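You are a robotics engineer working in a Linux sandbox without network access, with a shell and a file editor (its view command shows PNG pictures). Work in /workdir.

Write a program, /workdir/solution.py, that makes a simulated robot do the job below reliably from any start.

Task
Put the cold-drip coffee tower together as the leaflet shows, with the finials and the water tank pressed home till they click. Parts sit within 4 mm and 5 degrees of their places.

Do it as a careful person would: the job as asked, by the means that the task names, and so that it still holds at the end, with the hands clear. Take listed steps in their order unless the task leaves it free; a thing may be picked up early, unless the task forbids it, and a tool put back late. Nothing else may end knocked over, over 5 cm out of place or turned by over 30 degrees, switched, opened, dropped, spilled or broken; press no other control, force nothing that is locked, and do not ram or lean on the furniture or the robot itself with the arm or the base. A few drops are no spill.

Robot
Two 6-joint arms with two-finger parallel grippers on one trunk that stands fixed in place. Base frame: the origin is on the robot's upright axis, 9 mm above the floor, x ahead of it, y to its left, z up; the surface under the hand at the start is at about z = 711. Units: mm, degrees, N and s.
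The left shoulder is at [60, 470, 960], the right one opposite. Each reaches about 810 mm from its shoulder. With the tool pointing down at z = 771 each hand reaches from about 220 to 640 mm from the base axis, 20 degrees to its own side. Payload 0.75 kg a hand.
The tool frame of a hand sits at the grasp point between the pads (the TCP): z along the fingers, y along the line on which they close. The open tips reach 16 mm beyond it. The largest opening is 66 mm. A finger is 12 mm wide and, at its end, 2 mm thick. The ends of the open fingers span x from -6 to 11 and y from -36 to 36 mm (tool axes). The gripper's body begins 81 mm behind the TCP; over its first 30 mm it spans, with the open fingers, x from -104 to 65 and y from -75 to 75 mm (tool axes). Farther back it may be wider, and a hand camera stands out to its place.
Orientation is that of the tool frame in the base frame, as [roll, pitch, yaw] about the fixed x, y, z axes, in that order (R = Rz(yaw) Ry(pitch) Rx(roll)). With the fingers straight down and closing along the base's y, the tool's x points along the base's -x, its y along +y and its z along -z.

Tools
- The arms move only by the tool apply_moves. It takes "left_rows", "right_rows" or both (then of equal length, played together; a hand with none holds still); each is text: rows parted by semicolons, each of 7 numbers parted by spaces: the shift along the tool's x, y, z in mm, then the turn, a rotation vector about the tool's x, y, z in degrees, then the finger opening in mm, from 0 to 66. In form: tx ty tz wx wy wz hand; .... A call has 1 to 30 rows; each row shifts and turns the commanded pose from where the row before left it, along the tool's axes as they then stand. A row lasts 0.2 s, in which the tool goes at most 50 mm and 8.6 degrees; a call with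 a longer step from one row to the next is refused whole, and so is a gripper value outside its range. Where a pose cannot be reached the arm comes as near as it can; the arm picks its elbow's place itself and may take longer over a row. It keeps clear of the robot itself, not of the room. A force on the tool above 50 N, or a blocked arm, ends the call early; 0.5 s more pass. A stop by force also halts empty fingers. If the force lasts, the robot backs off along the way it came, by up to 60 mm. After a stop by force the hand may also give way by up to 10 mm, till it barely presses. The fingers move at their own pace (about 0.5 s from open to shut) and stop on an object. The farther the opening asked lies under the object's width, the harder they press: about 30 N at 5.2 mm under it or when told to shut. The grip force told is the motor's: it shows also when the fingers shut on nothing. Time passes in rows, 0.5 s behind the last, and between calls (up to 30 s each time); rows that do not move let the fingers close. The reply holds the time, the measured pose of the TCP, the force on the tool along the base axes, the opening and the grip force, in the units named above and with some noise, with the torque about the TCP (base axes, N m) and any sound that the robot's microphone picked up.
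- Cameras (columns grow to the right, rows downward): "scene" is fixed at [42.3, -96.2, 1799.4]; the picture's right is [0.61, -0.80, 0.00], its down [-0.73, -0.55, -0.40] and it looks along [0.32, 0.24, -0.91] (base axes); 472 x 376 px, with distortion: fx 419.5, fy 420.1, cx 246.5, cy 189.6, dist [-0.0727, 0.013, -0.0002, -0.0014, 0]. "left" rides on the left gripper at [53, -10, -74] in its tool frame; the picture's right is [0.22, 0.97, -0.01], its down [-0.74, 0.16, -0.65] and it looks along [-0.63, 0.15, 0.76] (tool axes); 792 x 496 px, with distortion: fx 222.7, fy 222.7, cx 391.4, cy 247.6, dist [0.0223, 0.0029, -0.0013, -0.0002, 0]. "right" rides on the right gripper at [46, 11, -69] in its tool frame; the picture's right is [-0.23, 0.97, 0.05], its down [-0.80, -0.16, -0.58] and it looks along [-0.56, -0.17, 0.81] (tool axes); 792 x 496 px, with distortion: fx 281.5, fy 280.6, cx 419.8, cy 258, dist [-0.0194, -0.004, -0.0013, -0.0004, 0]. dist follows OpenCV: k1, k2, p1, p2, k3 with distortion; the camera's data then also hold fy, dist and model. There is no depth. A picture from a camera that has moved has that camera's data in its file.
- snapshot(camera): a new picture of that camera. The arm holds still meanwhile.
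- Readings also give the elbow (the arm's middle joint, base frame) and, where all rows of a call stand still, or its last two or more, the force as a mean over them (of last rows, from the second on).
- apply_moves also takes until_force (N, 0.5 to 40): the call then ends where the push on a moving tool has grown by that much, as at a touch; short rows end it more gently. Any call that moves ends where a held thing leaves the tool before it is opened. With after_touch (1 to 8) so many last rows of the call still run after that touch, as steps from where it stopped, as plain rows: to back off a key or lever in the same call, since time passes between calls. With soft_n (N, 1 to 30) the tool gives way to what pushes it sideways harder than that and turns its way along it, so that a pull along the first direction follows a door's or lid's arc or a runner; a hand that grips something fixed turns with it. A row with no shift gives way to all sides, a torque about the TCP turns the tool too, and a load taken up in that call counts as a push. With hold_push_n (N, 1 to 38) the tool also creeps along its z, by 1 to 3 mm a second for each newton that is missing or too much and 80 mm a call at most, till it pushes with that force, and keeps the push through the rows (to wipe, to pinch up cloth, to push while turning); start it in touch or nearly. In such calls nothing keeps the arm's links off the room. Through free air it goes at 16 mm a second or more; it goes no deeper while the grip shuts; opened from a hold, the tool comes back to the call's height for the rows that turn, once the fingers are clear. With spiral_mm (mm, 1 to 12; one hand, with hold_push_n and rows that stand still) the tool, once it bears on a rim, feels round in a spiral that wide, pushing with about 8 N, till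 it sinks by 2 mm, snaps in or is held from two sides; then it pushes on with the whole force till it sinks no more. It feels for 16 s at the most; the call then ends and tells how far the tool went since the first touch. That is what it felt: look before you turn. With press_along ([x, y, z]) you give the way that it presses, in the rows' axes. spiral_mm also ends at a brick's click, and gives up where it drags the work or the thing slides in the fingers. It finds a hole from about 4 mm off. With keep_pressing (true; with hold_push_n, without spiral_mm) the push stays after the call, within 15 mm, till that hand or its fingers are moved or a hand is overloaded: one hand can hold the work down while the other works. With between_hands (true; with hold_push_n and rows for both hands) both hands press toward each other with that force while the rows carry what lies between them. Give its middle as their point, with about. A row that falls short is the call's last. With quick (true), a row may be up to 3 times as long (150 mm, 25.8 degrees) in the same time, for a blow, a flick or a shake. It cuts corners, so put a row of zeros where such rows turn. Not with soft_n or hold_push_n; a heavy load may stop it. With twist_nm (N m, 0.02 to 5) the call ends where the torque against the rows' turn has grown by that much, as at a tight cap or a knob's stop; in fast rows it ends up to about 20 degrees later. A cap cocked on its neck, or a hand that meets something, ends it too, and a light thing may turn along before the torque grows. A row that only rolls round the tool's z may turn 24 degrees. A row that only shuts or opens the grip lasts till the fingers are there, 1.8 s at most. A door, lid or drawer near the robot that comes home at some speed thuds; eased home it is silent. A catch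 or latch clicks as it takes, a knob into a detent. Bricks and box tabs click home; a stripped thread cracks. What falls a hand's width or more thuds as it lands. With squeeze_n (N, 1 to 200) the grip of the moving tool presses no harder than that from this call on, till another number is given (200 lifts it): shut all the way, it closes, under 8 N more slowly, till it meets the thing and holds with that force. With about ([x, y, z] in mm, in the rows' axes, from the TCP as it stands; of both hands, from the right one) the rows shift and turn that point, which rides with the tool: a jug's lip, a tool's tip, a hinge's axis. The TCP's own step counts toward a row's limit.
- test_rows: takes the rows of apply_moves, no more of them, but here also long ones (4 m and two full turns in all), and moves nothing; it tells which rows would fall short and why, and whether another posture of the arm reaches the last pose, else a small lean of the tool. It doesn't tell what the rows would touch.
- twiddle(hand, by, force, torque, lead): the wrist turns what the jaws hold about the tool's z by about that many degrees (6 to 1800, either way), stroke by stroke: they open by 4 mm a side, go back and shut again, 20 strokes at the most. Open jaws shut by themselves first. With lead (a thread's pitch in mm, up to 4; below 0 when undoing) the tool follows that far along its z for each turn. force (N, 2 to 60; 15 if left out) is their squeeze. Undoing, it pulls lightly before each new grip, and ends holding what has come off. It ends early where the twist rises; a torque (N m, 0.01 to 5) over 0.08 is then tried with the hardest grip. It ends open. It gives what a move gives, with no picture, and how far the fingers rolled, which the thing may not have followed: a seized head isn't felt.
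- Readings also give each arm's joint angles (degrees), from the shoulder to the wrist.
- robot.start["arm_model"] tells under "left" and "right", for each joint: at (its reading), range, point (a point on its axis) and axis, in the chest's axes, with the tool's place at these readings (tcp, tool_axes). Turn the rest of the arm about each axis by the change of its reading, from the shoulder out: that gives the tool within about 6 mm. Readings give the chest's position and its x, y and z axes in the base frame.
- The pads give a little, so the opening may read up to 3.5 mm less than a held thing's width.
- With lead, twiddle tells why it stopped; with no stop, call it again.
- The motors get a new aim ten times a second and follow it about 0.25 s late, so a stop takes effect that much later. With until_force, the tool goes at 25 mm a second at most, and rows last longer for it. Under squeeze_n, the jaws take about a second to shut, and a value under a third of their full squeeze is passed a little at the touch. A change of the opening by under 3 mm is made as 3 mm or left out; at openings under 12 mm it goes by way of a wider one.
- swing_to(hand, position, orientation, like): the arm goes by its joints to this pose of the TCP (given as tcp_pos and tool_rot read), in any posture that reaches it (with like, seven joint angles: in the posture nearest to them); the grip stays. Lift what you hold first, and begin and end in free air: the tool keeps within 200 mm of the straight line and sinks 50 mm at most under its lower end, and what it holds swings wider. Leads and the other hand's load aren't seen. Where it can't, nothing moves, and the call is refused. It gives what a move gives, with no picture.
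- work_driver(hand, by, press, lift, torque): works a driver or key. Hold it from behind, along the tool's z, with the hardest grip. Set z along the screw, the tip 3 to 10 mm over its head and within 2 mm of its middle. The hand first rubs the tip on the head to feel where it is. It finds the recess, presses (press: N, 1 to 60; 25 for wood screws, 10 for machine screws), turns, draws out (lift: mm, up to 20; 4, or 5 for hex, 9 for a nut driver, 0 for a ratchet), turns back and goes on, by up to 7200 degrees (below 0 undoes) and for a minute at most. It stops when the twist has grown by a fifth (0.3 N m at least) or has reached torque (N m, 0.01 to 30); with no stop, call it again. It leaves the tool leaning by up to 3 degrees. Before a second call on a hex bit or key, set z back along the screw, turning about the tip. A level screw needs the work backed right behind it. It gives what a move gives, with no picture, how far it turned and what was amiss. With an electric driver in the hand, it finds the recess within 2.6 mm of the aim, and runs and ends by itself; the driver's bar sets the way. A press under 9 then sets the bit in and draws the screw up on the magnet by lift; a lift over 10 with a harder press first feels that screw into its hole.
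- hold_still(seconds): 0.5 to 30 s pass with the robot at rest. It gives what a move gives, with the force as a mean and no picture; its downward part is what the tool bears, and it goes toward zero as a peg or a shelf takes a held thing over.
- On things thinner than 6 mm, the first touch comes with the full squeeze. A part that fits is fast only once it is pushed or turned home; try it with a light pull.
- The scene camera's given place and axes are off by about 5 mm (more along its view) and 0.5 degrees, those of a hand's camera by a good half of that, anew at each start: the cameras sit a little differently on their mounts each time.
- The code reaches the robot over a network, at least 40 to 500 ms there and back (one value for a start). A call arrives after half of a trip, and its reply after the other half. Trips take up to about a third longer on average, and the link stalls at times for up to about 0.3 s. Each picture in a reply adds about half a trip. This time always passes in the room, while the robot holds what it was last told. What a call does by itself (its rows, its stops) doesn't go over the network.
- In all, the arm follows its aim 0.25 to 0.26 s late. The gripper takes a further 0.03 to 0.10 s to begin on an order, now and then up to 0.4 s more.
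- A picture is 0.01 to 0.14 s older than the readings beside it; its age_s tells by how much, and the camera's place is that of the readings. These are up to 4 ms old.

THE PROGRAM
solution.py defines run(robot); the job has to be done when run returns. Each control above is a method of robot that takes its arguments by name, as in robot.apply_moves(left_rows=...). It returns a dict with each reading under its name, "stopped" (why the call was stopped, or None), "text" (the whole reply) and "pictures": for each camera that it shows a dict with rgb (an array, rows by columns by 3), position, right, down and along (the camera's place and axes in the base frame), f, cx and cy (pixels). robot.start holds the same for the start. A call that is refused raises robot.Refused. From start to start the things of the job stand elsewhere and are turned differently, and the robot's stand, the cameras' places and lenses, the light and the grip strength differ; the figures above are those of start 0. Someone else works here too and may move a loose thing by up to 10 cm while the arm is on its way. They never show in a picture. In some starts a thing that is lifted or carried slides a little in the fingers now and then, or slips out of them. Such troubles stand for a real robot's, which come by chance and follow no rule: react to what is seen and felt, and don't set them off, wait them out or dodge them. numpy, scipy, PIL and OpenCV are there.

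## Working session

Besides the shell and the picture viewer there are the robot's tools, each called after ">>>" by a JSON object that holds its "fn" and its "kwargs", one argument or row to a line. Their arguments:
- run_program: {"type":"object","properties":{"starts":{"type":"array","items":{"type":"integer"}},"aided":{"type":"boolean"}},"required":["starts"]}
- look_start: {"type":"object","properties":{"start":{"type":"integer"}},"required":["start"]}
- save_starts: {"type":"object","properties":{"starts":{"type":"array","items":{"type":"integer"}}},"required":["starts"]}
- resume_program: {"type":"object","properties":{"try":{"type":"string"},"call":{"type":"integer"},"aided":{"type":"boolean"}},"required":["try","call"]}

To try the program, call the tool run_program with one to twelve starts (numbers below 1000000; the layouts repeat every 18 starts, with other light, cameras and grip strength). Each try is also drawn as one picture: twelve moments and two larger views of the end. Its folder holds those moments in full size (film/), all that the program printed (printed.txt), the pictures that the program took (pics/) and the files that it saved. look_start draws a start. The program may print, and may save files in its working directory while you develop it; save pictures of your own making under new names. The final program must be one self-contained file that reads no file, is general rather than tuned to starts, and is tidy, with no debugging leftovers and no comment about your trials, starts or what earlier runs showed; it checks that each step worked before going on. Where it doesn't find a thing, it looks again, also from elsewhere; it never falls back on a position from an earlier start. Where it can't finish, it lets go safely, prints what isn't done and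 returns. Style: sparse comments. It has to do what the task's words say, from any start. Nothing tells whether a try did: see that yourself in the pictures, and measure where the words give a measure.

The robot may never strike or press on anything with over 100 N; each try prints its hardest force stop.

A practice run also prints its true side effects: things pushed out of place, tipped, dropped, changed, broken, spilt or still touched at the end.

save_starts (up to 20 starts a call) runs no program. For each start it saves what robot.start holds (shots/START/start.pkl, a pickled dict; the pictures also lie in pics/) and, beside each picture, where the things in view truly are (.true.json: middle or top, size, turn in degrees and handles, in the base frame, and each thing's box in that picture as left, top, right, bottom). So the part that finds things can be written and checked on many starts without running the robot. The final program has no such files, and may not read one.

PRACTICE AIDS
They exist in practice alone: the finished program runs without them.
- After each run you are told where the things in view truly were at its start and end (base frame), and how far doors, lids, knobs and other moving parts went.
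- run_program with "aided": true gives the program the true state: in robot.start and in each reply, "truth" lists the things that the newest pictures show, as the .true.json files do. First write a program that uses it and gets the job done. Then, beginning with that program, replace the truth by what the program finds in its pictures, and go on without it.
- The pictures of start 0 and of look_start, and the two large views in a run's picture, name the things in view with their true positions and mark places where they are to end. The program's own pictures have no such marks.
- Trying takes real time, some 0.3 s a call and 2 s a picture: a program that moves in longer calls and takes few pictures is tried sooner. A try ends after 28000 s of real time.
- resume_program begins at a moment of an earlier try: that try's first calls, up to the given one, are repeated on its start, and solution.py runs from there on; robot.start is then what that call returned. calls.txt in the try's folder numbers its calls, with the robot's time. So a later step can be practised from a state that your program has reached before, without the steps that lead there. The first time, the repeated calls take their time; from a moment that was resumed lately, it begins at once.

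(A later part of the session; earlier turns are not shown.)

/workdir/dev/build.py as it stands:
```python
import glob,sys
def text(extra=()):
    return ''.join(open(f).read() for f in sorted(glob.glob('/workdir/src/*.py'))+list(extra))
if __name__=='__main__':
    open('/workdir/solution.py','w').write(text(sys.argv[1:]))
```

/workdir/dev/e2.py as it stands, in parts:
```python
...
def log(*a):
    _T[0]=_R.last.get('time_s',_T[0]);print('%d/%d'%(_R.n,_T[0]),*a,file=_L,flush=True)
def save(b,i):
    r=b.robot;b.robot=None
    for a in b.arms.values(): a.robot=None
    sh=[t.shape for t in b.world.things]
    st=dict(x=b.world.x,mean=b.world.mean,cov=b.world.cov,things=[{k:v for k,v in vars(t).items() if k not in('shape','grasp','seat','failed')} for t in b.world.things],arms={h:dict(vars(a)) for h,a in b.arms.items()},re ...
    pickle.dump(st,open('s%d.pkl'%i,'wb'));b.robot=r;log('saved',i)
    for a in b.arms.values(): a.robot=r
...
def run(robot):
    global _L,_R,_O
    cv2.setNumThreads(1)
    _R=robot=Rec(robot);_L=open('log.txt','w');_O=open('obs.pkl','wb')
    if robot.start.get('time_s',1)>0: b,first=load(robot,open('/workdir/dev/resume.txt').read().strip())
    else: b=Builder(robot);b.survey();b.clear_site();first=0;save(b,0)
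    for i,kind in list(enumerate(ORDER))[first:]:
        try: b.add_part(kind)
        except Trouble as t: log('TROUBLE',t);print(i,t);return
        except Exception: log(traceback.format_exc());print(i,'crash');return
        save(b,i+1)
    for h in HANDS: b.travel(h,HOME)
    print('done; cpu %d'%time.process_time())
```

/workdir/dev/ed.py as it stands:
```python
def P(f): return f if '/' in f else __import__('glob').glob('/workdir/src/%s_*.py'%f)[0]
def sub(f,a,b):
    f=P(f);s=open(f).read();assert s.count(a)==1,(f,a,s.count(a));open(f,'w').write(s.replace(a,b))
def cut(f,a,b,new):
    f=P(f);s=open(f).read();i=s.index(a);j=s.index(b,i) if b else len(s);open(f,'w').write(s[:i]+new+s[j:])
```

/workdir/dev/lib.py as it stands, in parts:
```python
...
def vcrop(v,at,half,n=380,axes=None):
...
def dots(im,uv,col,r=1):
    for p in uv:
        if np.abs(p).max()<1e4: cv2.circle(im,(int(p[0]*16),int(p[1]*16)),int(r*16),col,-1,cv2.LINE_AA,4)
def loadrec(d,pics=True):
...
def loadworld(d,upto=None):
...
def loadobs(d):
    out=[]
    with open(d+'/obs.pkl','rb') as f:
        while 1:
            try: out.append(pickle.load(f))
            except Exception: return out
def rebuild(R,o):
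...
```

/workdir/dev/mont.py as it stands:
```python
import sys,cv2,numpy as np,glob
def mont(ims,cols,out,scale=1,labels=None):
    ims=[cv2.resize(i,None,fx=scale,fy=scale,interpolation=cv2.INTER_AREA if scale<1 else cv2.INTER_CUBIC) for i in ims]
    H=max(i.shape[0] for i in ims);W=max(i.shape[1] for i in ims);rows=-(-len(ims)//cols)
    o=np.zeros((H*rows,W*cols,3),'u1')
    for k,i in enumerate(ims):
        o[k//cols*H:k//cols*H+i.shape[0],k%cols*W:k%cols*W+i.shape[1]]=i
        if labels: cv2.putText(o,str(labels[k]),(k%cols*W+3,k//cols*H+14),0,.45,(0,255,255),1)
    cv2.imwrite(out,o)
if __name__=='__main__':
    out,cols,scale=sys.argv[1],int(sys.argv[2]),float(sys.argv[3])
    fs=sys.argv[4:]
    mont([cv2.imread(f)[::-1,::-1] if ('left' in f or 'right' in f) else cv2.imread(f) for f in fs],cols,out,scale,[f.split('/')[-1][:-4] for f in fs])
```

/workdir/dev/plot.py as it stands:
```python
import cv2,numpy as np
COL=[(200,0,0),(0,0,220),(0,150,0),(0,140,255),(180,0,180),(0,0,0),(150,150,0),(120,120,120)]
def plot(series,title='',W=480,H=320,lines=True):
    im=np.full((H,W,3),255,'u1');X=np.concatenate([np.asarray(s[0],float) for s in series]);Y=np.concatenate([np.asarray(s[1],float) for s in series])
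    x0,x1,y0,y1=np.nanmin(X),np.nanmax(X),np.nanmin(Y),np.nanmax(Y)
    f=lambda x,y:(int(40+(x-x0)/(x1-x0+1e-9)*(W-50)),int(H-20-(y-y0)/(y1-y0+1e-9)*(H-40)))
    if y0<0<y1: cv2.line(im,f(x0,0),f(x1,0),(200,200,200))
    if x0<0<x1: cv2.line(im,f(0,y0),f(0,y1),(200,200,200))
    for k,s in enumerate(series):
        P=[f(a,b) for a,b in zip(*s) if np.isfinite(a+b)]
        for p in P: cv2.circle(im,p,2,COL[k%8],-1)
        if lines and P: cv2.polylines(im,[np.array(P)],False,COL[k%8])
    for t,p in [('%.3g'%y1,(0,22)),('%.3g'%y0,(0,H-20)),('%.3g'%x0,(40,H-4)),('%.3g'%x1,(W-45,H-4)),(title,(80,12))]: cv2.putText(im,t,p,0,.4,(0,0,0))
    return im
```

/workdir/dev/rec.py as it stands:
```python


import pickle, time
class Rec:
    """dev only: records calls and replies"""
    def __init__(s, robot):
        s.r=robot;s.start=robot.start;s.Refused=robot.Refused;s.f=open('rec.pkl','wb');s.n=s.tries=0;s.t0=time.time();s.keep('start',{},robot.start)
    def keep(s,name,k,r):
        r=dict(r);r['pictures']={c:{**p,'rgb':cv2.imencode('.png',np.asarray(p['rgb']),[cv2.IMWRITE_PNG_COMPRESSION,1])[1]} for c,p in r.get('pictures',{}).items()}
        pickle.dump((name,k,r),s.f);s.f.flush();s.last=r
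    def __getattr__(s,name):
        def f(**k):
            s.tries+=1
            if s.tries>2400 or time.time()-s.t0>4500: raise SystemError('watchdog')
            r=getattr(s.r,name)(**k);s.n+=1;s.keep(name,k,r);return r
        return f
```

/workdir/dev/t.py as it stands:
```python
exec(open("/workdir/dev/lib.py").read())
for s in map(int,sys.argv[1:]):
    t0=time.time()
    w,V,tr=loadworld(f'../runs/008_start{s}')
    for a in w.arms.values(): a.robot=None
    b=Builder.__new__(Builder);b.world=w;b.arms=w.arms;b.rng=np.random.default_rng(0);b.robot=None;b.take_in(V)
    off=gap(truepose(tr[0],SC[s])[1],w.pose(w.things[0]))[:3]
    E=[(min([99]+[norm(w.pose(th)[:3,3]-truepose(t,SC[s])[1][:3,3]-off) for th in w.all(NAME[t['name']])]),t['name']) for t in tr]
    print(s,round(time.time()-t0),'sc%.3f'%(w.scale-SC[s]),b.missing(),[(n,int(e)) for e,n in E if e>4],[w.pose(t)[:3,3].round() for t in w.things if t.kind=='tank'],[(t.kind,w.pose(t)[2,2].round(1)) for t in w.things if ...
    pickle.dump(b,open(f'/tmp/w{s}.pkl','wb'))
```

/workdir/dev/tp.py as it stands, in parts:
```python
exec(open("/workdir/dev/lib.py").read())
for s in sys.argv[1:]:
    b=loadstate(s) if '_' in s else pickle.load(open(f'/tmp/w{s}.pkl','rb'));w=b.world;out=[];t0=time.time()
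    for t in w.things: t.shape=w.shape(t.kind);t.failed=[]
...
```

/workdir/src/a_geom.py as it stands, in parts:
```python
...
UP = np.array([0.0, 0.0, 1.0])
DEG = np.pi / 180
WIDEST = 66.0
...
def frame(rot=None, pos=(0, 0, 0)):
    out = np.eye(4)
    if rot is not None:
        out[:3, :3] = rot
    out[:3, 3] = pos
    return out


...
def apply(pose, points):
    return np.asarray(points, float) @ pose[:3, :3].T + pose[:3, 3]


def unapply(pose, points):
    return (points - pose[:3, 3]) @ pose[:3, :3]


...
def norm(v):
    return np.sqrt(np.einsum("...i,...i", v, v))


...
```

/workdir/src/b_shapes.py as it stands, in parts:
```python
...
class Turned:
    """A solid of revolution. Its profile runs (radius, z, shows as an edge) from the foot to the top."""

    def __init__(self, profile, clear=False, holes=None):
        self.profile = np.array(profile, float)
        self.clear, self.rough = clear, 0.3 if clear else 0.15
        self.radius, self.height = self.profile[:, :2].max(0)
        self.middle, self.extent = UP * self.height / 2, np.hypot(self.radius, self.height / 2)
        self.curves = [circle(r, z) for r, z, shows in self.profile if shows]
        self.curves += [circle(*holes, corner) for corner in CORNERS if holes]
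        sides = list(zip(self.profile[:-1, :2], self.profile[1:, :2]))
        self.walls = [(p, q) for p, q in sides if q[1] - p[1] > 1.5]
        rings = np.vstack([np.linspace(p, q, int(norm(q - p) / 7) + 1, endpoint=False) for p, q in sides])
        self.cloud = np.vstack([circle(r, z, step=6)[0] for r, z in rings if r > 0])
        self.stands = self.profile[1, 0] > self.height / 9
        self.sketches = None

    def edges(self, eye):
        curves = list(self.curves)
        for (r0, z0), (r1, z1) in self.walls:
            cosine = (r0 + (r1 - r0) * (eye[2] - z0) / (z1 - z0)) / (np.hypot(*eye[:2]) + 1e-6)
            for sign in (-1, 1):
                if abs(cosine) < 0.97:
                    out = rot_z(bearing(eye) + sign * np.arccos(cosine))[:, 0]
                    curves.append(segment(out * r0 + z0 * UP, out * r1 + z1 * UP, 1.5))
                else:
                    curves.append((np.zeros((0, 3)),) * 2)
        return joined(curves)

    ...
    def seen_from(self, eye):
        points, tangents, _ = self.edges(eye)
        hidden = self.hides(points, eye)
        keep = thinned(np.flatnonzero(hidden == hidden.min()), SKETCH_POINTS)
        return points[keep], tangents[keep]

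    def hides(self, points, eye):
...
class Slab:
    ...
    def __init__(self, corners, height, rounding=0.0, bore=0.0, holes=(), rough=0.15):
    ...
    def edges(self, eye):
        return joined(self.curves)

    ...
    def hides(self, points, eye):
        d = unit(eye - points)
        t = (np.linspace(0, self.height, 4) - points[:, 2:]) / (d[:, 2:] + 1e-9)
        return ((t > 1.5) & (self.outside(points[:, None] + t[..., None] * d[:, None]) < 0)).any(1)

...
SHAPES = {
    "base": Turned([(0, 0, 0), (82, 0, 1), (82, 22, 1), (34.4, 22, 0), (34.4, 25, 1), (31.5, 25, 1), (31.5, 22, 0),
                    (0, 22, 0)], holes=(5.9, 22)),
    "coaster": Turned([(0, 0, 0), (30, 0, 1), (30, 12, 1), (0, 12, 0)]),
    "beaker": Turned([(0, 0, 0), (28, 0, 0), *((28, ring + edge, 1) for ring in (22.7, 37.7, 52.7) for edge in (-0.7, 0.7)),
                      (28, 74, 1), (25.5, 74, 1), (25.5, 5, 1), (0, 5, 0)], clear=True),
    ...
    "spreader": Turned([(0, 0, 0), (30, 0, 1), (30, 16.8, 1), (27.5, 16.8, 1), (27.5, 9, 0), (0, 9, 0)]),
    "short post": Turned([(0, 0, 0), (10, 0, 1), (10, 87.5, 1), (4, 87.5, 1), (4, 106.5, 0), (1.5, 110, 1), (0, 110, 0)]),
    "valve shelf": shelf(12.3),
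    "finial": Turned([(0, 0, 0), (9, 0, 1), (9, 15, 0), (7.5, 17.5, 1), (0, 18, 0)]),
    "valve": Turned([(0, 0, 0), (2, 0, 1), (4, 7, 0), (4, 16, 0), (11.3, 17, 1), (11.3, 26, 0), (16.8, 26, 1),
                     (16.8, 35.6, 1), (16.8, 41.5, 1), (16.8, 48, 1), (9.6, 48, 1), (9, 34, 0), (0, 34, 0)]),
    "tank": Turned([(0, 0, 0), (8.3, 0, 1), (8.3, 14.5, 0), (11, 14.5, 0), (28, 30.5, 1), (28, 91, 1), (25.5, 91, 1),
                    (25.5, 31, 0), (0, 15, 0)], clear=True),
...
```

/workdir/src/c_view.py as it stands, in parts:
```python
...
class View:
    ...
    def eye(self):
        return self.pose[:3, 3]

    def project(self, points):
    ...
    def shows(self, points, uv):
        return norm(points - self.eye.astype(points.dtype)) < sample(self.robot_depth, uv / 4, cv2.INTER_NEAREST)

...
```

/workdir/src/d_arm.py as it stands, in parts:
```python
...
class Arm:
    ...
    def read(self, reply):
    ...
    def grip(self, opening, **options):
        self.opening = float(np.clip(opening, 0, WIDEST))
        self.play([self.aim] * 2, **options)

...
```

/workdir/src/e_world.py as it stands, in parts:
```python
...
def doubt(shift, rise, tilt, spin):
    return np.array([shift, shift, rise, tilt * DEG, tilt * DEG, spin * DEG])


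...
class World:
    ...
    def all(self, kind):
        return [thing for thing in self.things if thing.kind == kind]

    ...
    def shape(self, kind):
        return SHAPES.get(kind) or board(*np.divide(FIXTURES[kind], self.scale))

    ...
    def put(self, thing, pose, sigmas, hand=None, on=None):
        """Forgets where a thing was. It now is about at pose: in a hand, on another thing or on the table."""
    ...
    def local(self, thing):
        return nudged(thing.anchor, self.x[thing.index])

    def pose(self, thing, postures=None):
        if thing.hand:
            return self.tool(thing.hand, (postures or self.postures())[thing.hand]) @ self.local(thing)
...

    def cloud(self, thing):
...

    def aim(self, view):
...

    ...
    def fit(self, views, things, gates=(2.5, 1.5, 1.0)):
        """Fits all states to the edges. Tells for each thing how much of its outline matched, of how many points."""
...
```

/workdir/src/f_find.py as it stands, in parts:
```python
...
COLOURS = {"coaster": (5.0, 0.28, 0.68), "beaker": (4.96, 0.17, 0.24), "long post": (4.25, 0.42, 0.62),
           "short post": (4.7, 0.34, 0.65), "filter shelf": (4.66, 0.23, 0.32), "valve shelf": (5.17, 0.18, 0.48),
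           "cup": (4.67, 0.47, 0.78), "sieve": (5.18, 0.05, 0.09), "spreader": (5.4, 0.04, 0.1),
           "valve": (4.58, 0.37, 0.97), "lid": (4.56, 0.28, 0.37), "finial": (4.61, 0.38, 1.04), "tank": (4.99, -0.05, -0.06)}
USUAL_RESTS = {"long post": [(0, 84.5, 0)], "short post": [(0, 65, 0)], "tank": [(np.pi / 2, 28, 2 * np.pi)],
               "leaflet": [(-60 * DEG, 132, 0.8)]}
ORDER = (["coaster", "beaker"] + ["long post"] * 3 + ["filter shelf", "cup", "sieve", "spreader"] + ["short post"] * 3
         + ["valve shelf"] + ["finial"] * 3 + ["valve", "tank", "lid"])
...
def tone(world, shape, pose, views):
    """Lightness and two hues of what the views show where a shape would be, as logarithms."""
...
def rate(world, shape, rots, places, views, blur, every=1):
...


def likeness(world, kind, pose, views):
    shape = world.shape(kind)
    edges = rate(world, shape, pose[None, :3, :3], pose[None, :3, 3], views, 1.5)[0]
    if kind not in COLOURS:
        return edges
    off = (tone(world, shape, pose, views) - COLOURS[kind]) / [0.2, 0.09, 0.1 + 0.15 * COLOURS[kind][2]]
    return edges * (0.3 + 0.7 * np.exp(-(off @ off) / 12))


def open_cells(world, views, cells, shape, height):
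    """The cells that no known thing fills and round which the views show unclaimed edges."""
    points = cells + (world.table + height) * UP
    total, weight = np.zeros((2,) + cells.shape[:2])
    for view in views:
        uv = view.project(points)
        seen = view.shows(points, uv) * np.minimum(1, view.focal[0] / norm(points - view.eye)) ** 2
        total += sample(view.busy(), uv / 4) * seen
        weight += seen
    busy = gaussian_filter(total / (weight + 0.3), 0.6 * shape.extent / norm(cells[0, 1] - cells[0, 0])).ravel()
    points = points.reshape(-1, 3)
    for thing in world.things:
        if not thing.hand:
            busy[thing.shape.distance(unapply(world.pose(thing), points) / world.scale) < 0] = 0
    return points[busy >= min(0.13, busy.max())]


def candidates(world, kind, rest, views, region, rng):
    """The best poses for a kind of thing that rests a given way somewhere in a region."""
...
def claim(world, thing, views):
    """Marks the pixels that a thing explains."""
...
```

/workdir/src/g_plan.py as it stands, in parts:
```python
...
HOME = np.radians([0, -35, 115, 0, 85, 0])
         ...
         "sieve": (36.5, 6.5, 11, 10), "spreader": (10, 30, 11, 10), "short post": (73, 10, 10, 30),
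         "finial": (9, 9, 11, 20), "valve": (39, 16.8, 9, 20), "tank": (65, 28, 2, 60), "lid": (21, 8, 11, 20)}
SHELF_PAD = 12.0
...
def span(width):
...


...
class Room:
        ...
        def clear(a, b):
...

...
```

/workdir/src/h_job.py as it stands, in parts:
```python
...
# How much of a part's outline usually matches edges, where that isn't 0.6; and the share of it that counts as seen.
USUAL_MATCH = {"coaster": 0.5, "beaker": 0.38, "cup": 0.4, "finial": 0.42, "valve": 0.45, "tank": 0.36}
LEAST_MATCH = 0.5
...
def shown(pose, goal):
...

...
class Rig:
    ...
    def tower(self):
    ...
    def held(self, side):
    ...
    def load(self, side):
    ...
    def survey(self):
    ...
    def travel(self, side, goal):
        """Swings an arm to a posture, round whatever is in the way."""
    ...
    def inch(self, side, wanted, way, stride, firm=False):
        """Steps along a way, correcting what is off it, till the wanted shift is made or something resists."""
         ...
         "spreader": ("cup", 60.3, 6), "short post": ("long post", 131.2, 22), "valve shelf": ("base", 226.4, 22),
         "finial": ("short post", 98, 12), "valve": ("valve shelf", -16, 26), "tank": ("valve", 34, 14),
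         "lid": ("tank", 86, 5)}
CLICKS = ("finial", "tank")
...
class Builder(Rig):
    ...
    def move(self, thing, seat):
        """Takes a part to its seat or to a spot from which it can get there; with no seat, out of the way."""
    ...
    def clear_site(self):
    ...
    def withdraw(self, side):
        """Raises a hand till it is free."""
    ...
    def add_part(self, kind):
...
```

View /workdir/v/a.png

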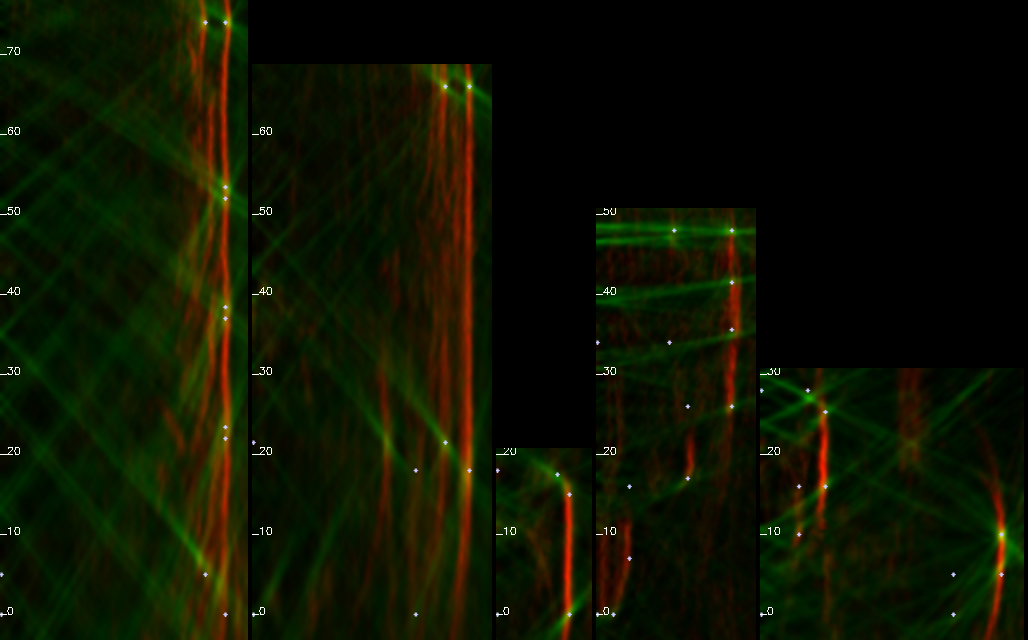

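```bash
cd /workdir/dev && export OMP_NUM_THREADS=1 OPENBLAS_NUM_THREADS=1 && python3 - <<'E'
exec(open('/workdir/dev/ed.py').read())
sub('b','''    def __init__(self, profile, clear=False, holes=None):''','''    def __init__(self, profile, clear=False, lined=False, holes=None):''')
sub('b','''        self.walls = [(p, q) for p, q in sides if q[1] - p[1] > 1.5]
''','''        self.walls = [(p, q) for p, q in sides if q[1] - p[1] > 1.5]
        self.linings = [(q, p) for p, q in sides if lined and p[1] - q[1] > 1.5]
''')
sub('b','for (r0, z0), (r1, z1) in self.walls:','for (r0, z0), (r1, z1) in self.walls + self.linings:')
sub('b','''        hidden = self.hides(points, eye)
''','''        hidden = self.hides(points, eye) & (not self.linings)
''')
cut('b','    "tank": Turned(','    "lid"','''    "tank": Turned([(0, 0, 0), (8.5, 0, 1), (8.5, 14, 0), (14.5, 14, 0), (28.5, 28, 0), (28.5, 87, 0), (26, 87, 1),
                    (26, 28, 1), (6.5, 14, 1), (6.5, 0.1, 0), (0, 0.1, 0)], clear=True, lined=True),
''')
sub('g','"tank": (65, 28, 2, 60)','"tank": (61, 28.5, 2, 60)')
sub('f','(np.pi / 2, 28, 2 * np.pi)','(np.pi / 2, 28.5, 2 * np.pi)')
sub('h','"tank": ("valve", 34, 14)','"tank": ("valve", 33.5, 14)')
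sub('h','"lid": ("tank", 86, 5)','"lid": ("tank", 82, 5)')
E
cat > t4.py <<'E'
exec(open("/workdir/dev/lib.py").read())
d='../runs/020_start1';R=loadrec(d,False);ims=[];lab=[]
for o in loadobs(d):
    if o['n']>41: break
    w,V,W=rebuild(R,o);t=W[0];w.put(t,w.local(t)@frame(None,4*UP),doubt(2,2,2,2),hand=t.hand);w.cov+=np.eye(len(w.x))*1e-8;P=w.local(t)
    f=w.fit(V,[t]);print(o['n'],np.round(f[t],2),shown(w.local(t),P),w.local(t)[:3,3],w.local(t)[:3,2]/DEG)
    for v in V:
        im,to=vcrop(v,apply(w.pose(t),t.shape.middle*w.scale),65,400);p=apply(w.pose(t),t.shape.edges(unapply(w.pose(t),v.eye)/w.scale)[0]*w.scale);dots(im,to(p[v.shows(p,v.project(p))][::2]),(0,255,0),.5);ims.append(im);lab.append(str(o['n']))
mont(ims[1:],4,'/workdir/v/a.png',.9,lab[1:])
E
python3 t4.py
```

```text
5 [  0.3 383. ] [ 0.3  0.1  1.7  0.2  0.3 -0.9] [549.57 470.9  752.17] [ 44.84 -35.52  -3.26]
7 [  0.3 384. ] [ 0.6 -0.2 -1.8 -0.2 -0.2 -0. ] [550.16 471.12 748.95] [ 45.04 -35.3   -2.84]
15 [  0.25 434.  ] [ 0.4 -0.3  0.2 -0.  -0.5 -0.3] [61.63 -0.58  1.57] [-57.29   0.58  -0.73]
21 [  0.2 599. ] [-0.4 -0.3 -0.6 -0.   0.   0. ] [60.86 -2.25  3.26] [-57.21   2.25  -2.25]
24 [  0.21 579.  ] [ 0.1  0.7 -0.5 -0.   0.   1.1] [61.59 -1.25  3.17] [-57.25   1.19  -2.02]
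41 [  0.3 307. ] [-0.1  1.6  0.   1.1  0.5  0. ] [406.97  21.55 961.27] [-0.17 -1.19 57.28]
```

View /workdir/v/a.png

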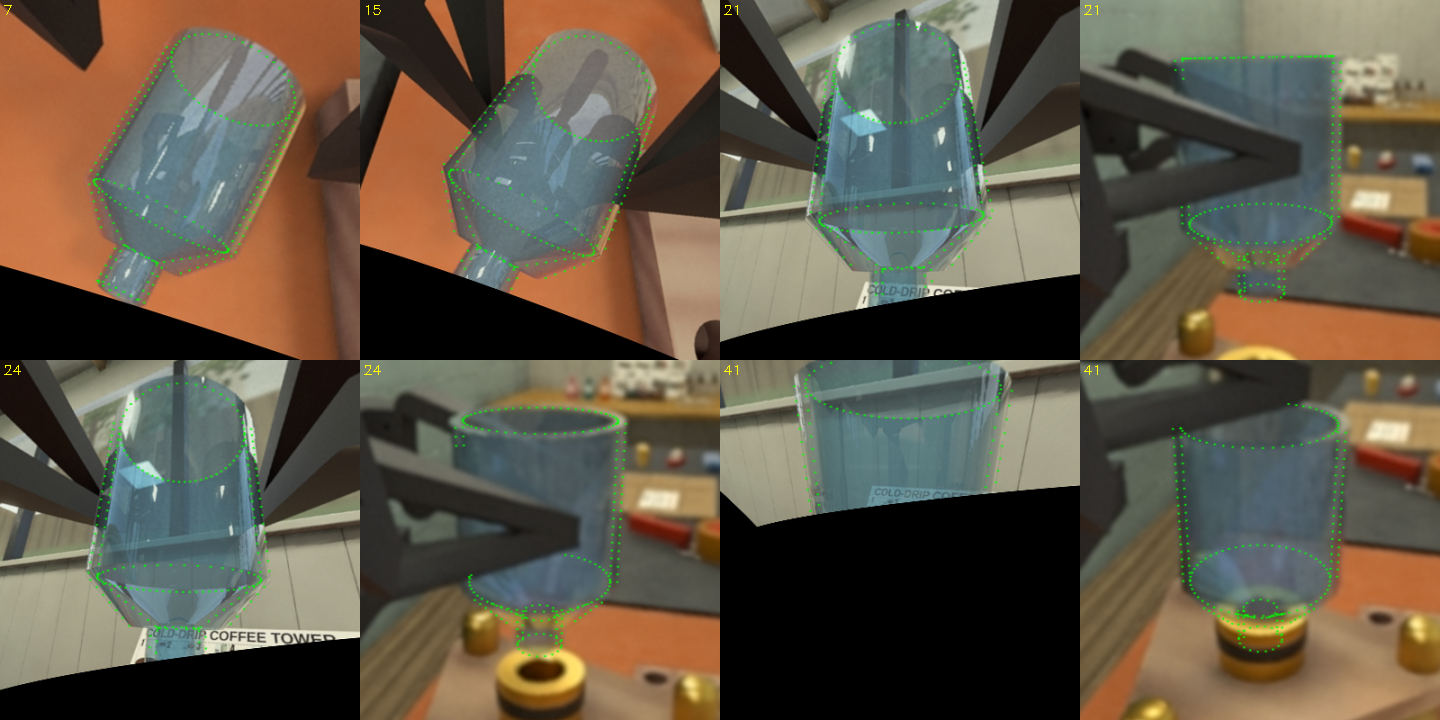

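```bash
cd /workdir/dev && export OMP_NUM_THREADS=1 OPENBLAS_NUM_THREADS=1 && python3 - <<'E'
exec(open('/workdir/dev/ed.py').read())
sub('h','"tank": 0.36}','"tank": 0.27}')
open(P('h'),'a').write('''
    def finish(self):
        """Sets down whatever is still held, and takes the hands clear."""
        for side, arm in self.arms.items():
            with contextlib.suppress(Trouble, Lost, self.robot.Refused):
                if self.held(side):
                    self.withdraw(side)
                    self.move(self.held(side), None)
            with contextlib.suppress(Trouble, Lost, self.robot.Refused):
                thing = self.held(side)
                if thing:
                    self.inch(side, lambda: (self.world.table - self.world.cloud(thing)[:, 2].min()) * UP, -UP, 8)
                    self.world.things.remove(thing)
                if arm.opening < WIDEST:
                    arm.grip(span(arm.width))
                self.withdraw(side)
                self.travel(side, HOME)

    def undone(self):
        loose = Counter(ORDER) - Counter(thing.kind for thing in self.tower())
        return (["a %s is not in place" % kind for kind in loose.elements()]
                + ["a %s has not clicked" % thing.kind for thing in self.tower() if thing.kind in CLICKS and not thing.clicked])


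def run(robot):
    builder = Builder(robot)
    try:
        builder.survey()
        builder.clear_site()
        for kind in ORDER:
            builder.add_part(kind)
    except (Trouble, robot.Refused) as trouble:
        print("Giving up:", trouble)
    if builder.base:
        builder.finish()
    undone = builder.undone()
    print("Not done: " + "; ".join(undone) if undone else "The tower is complete.")
''')
cut('/workdir/dev/e2.py',"    for i,kind in list(enumerate(ORDER))",None,'''    for i,kind in list(enumerate(ORDER))[first:]:
        try: b.add_part(kind)
        except Trouble as t: log('TROUBLE',t);print(i,t);break
        except Exception: log(traceback.format_exc());print(i,'crash');return
        save(b,i+1)
    b.finish();import resource
    print(b.undone()[:2],'cpu %d mem %d'%(time.process_time(),resource.getrusage(0).ru_maxrss/1e3))
''')
E
(timeout 550 python3 t.py 0 3 4 5  > /tmp/a.txt 2>&1 &  timeout 550 python3 t.py 7 8 10 11 > /tmp/b.txt 2>&1; wait); cat /tmp/a.txt /tmp/b.txt; cd .. && python3 dev/build.py dev/rec.py dev/e2.py
```

```text
0 30 sc-0.005 [] [] [array([292., 458., 743.])] []
3 37 sc-0.005 [] [('drip valve', 33)] [array([579., 470., 742.])] [('valve', np.float64(0.0))]
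4 35 sc-0.006 [] [] [array([613., 503., 759.])] []
5 33 sc-0.006 [] [] [array([441., 458., 749.])] []
7 42 sc-0.007 [] [] [array([355., 483., 722.])] []
8 30 sc-0.005 [] [] [array([517., 352., 744.])] []
10 31 sc-0.004 [] [] [array([527., 420., 754.])] []
11 34 sc-0.005 [] [('coffee beaker', 5), ('drip spreader', 4)] [array([572., 468., 752.])] []
```

```bash
cd /workdir/dev && export OMP_NUM_THREADS=1 OPENBLAS_NUM_THREADS=1 && cat > t4.py <<'E'
exec(open("/workdir/dev/lib.py").read())
ims=[];lab=[]
for s in (0,7,4,11):
    w0,V,tr=loadworld(f'../runs/008_start{s}');b=pickle.load(open(f'/tmp/w{s}.pkl','rb'));w=b.world
    t=w.all('tank')[0];T=w.pose(t);at=apply(T,UP*45)
    for v in V: w.aim(v)
    for v in sorted(V,key=lambda v:norm(v.eye-at)+1e3*(1-v.shows(w.cloud(t),v.project(w.cloud(t))).mean()))[:2]:
        im,to=vcrop(v,at,90,400);p=apply(T,t.shape.edges(unapply(T,v.eye)/w.scale)[0]*w.scale);dots(im,to(p[::2]),(0,255,0),.5);ims.append(im);lab.append('%d %.1f %.2f'%(s,at[2]-w.table,T[2,2]))
    w.things.remove(t)
    for u in w.things: claim(w,u,V)
    C=candidates(w,'tank',USUAL_RESTS['tank'][0],V,b.region,b.rng)
    print([('%.2f'%likeness(w,'tank',p,V),p[:2,3].round()) for p in C[:4]])
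mont(ims,4,'/workdir/v/a.png',.8,lab)
E
python3 t4.py
```

```text
[('0.12', array([638.,  10.])), ('0.34', array([292., 458.])), ('0.32', array([396., 519.])), ('0.11', array([640., 104.]))]
[('0.08', array([769., 672.])), ('0.06', array([ 281., -224.])), ('0.16', array([351., 494.])), ('0.07', array([734., 596.]))]
[('0.40', array([614., 504.])), ('0.31', array([602., 388.])), ('0.11', array([538., 348.])), ('0.10', array([668., -23.]))]
[('0.33', array([574., 468.])), ('0.29', array([618., 368.])), ('0.14', array([633., 246.])), ('0.14', array([ 662., -147.]))]
```

View /workdir/v/a.png

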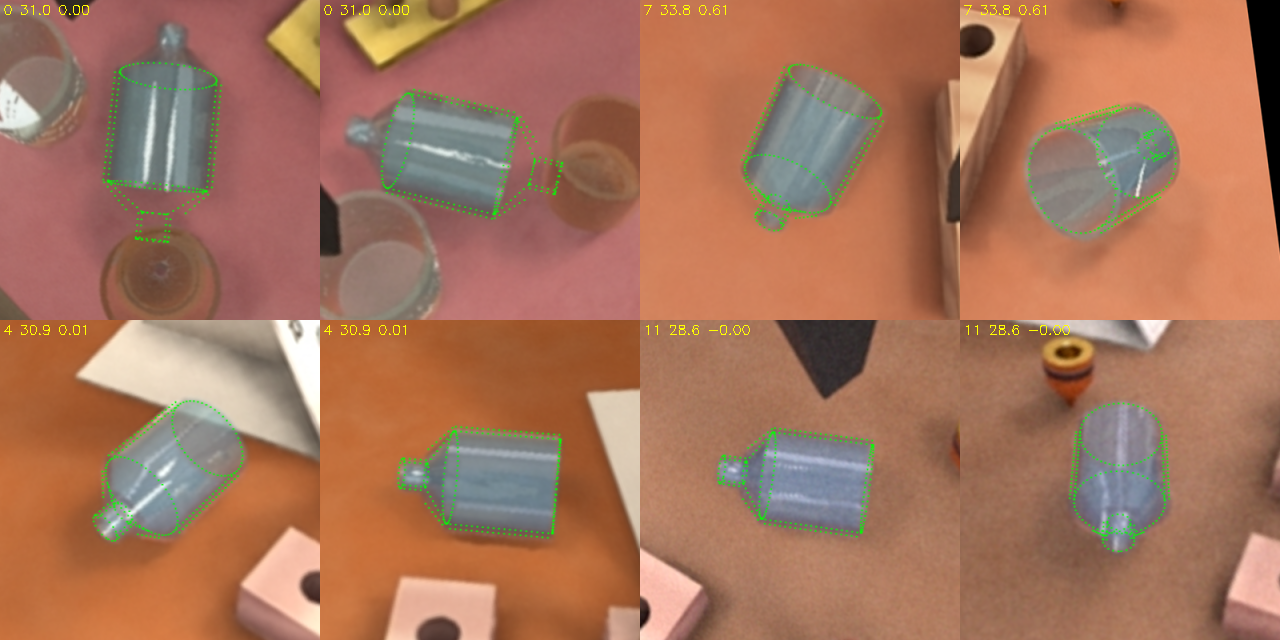

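```bash
cd /workdir/dev && export OMP_NUM_THREADS=1 OPENBLAS_NUM_THREADS=1 && python3 - <<'E'
exec(open('/workdir/dev/ed.py').read())
sub('b','''        self.sketches = None

''','''        self.sketches, self.half = None, self.height

    def section(self, low, high):
        """The same solid, sketched only between two heights."""
        part = copy.copy(self)
        part.sketches, part.middle, part.half = None, UP * (low + high) / 2, (high - low) / 2
        return part

''')
sub('b','''        hidden = self.hides(points, eye) & (not self.linings)
''','''        hidden = (self.hides(points, eye) & (not self.linings)) + 2 * (np.abs(points[:, 2] - self.middle[2]) > self.half)
''')
sub('b','"finial": Turned([(0, 0, 0), (9, 0, 1),','"finial": Turned([(0, 0, 0), (4.5, 0, 1), (9, 0, 1),')
sub('b','"short post": Turned([(0, 0, 0), (10, 0, 1),','"short post": Turned([(0, 0, 0), (4.5, 0, 1), (10, 0, 1),')
sub('b','self.stands = self.profile[1, 0] > self.height / 9','self.stands = self.profile[self.profile[:, 1] == 0, 0].max() > self.height / 9')
sub('f','''ORDER = (''','''# What tells one end from the other where a part that lies on its side looks much alike both ways.
ENDS = {kind: SHAPES[kind].section(*heights) for kind, heights in
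        {"tank": (-1, 26), "long post": (136, 154), "short post": (90, 111), "cup": (-1, 17), "finial": (-1, 1)}.items()}
ORDER = (''')
sub('f','''    if kind not in COLOURS:
''','''    if kind in ENDS and abs(pose[2, 2]) < 0.7:
        edges = 0.6 * edges + 0.4 * rate(world, ENDS[kind], pose[None, :3, :3], pose[None, :3, 3], views, 1.5)[0]
    if kind not in COLOURS:
''')
sub('/workdir/dev/t.py',"    pickle.dump(b,","""    t=w.all('tank')[0];T=w.pose(t);keep=list(w.things);w.things.remove(t)
    for v in V: v.claimed[:]=0
    for u in w.things: claim(w,u,V)
    print('   %.2f'%likeness(w,'tank',T,V),sorted([round(float(likeness(w,'tank',p,V)),2) for p in candidates(w,'tank',USUAL_RESTS['tank'][0],V,b.region,b.rng)])[::-1][:3]);w.things=keep
    pickle.dump(b,""")
E
(timeout 550 python3 t.py 0 1 2 3 4 5  > /tmp/a.txt 2>&1 &  timeout 550 python3 t.py 6 7 8 9 10 11 > /tmp/b.txt 2>&1; wait); cat /tmp/a.txt /tmp/b.txt; cd .. && python3 dev/build.py dev/rec.py dev/e2.py
```

```text
0 30 sc-0.005 [] [] [array([394., 523., 743.])] []
   0.29 [0.26, 0.23, 0.09]
1 33 sc-0.004 [] [] [array([548., 472., 750.])] []
   0.39 [0.35, 0.23, 0.08]
2 41 sc-0.007 [] [] [array([467., 291., 756.])] []
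   0.25 [0.24, 0.09, 0.08]
3 36 sc-0.005 [] [('drip valve', 33)] [array([578., 470., 742.])] [('valve', np.float64(0.0))]
   0.35 [0.34, 0.25, 0.06]
4 35 sc-0.006 [] [] [array([613., 503., 759.])] []
   0.41 [0.4, 0.22, 0.06]
5 33 sc-0.006 [] [] [array([441., 458., 749.])] []
   0.31 [0.3, 0.21, 0.14]
6 32 sc-0.004 [] [] [array([508., 356., 751.])] []
   0.36 [0.33, 0.24, 0.17]
7 41 sc-0.007 [] [] [array([355., 483., 721.])] []
   0.37 [0.17, 0.05, 0.04]
8 29 sc-0.005 [] [] [array([517., 353., 744.])] []
   0.28 [0.28, 0.19, 0.07]
9 37 sc-0.007 [] [] [array([453., 440., 740.])] []
   0.35 [0.35, 0.22, 0.08]
10 31 sc-0.004 [] [] [array([527., 420., 754.])] []
   0.37 [0.35, 0.25, 0.03]
11 34 sc-0.005 [] [('coffee beaker', 5), ('drip spreader', 4)] [array([572., 468., 752.])] []
   0.30 [0.29, 0.22, 0.12]
```

```bash
cd /workdir/dev && export OMP_NUM_THREADS=1 OPENBLAS_NUM_THREADS=1 && python3 - <<'E'
exec(open('/workdir/dev/ed.py').read())
sub('b','''(high - low) / 2
        return part''','''(high - low) / 2
        part.cloud = self.cloud[np.abs(self.cloud[:, 2] - part.middle[2]) <= part.half]
        return part''')
cut('f','def likeness(','def open_cells','''def likeness(world, kind, pose, views):
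    def score(shape, colour):
        edges = rate(world, shape, pose[None, :3, :3], pose[None, :3, 3], views, 1.5)[0]
        if not colour:
            return edges
        off = (tone(world, shape, pose, views) - colour) / [0.2, 0.09, 0.1 + 0.15 * colour[2]]
        return edges * (0.3 + 0.7 * np.exp(-(off @ off) / 12))

    whole = score(world.shape(kind), COLOURS.get(kind))
    if kind in ENDS and abs(pose[2, 2]) < 0.7:
        return 0.6 * whole + 0.45 * score(ENDS[kind], ENDS[kind].clear and COLOURS[kind])
    return whole


''')
E
(timeout 550 python3 t.py 0 2 > /tmp/a.txt 2>&1 &  timeout 550 python3 t.py 8 11 > /tmp/b.txt 2>&1; wait); cat /tmp/a.txt /tmp/b.txt; cd .. && python3 dev/build.py dev/rec.py dev/e2.py
```

```text
0 30 sc-0.005 [] [] [array([394., 523., 743.])] []
   0.29 [0.26, 0.22, 0.09]
2 34 sc-0.007 [] [] [array([468., 291., 756.])] []
   0.26 [0.24, 0.09, 0.08]
8 30 sc-0.005 [] [] [array([517., 353., 744.])] []
   0.30 [0.3, 0.17, 0.07]
11 34 sc-0.005 [] [('coffee beaker', 5), ('drip spreader', 4)] [array([572., 468., 752.])] []
   0.32 [0.31, 0.21, 0.12]
```

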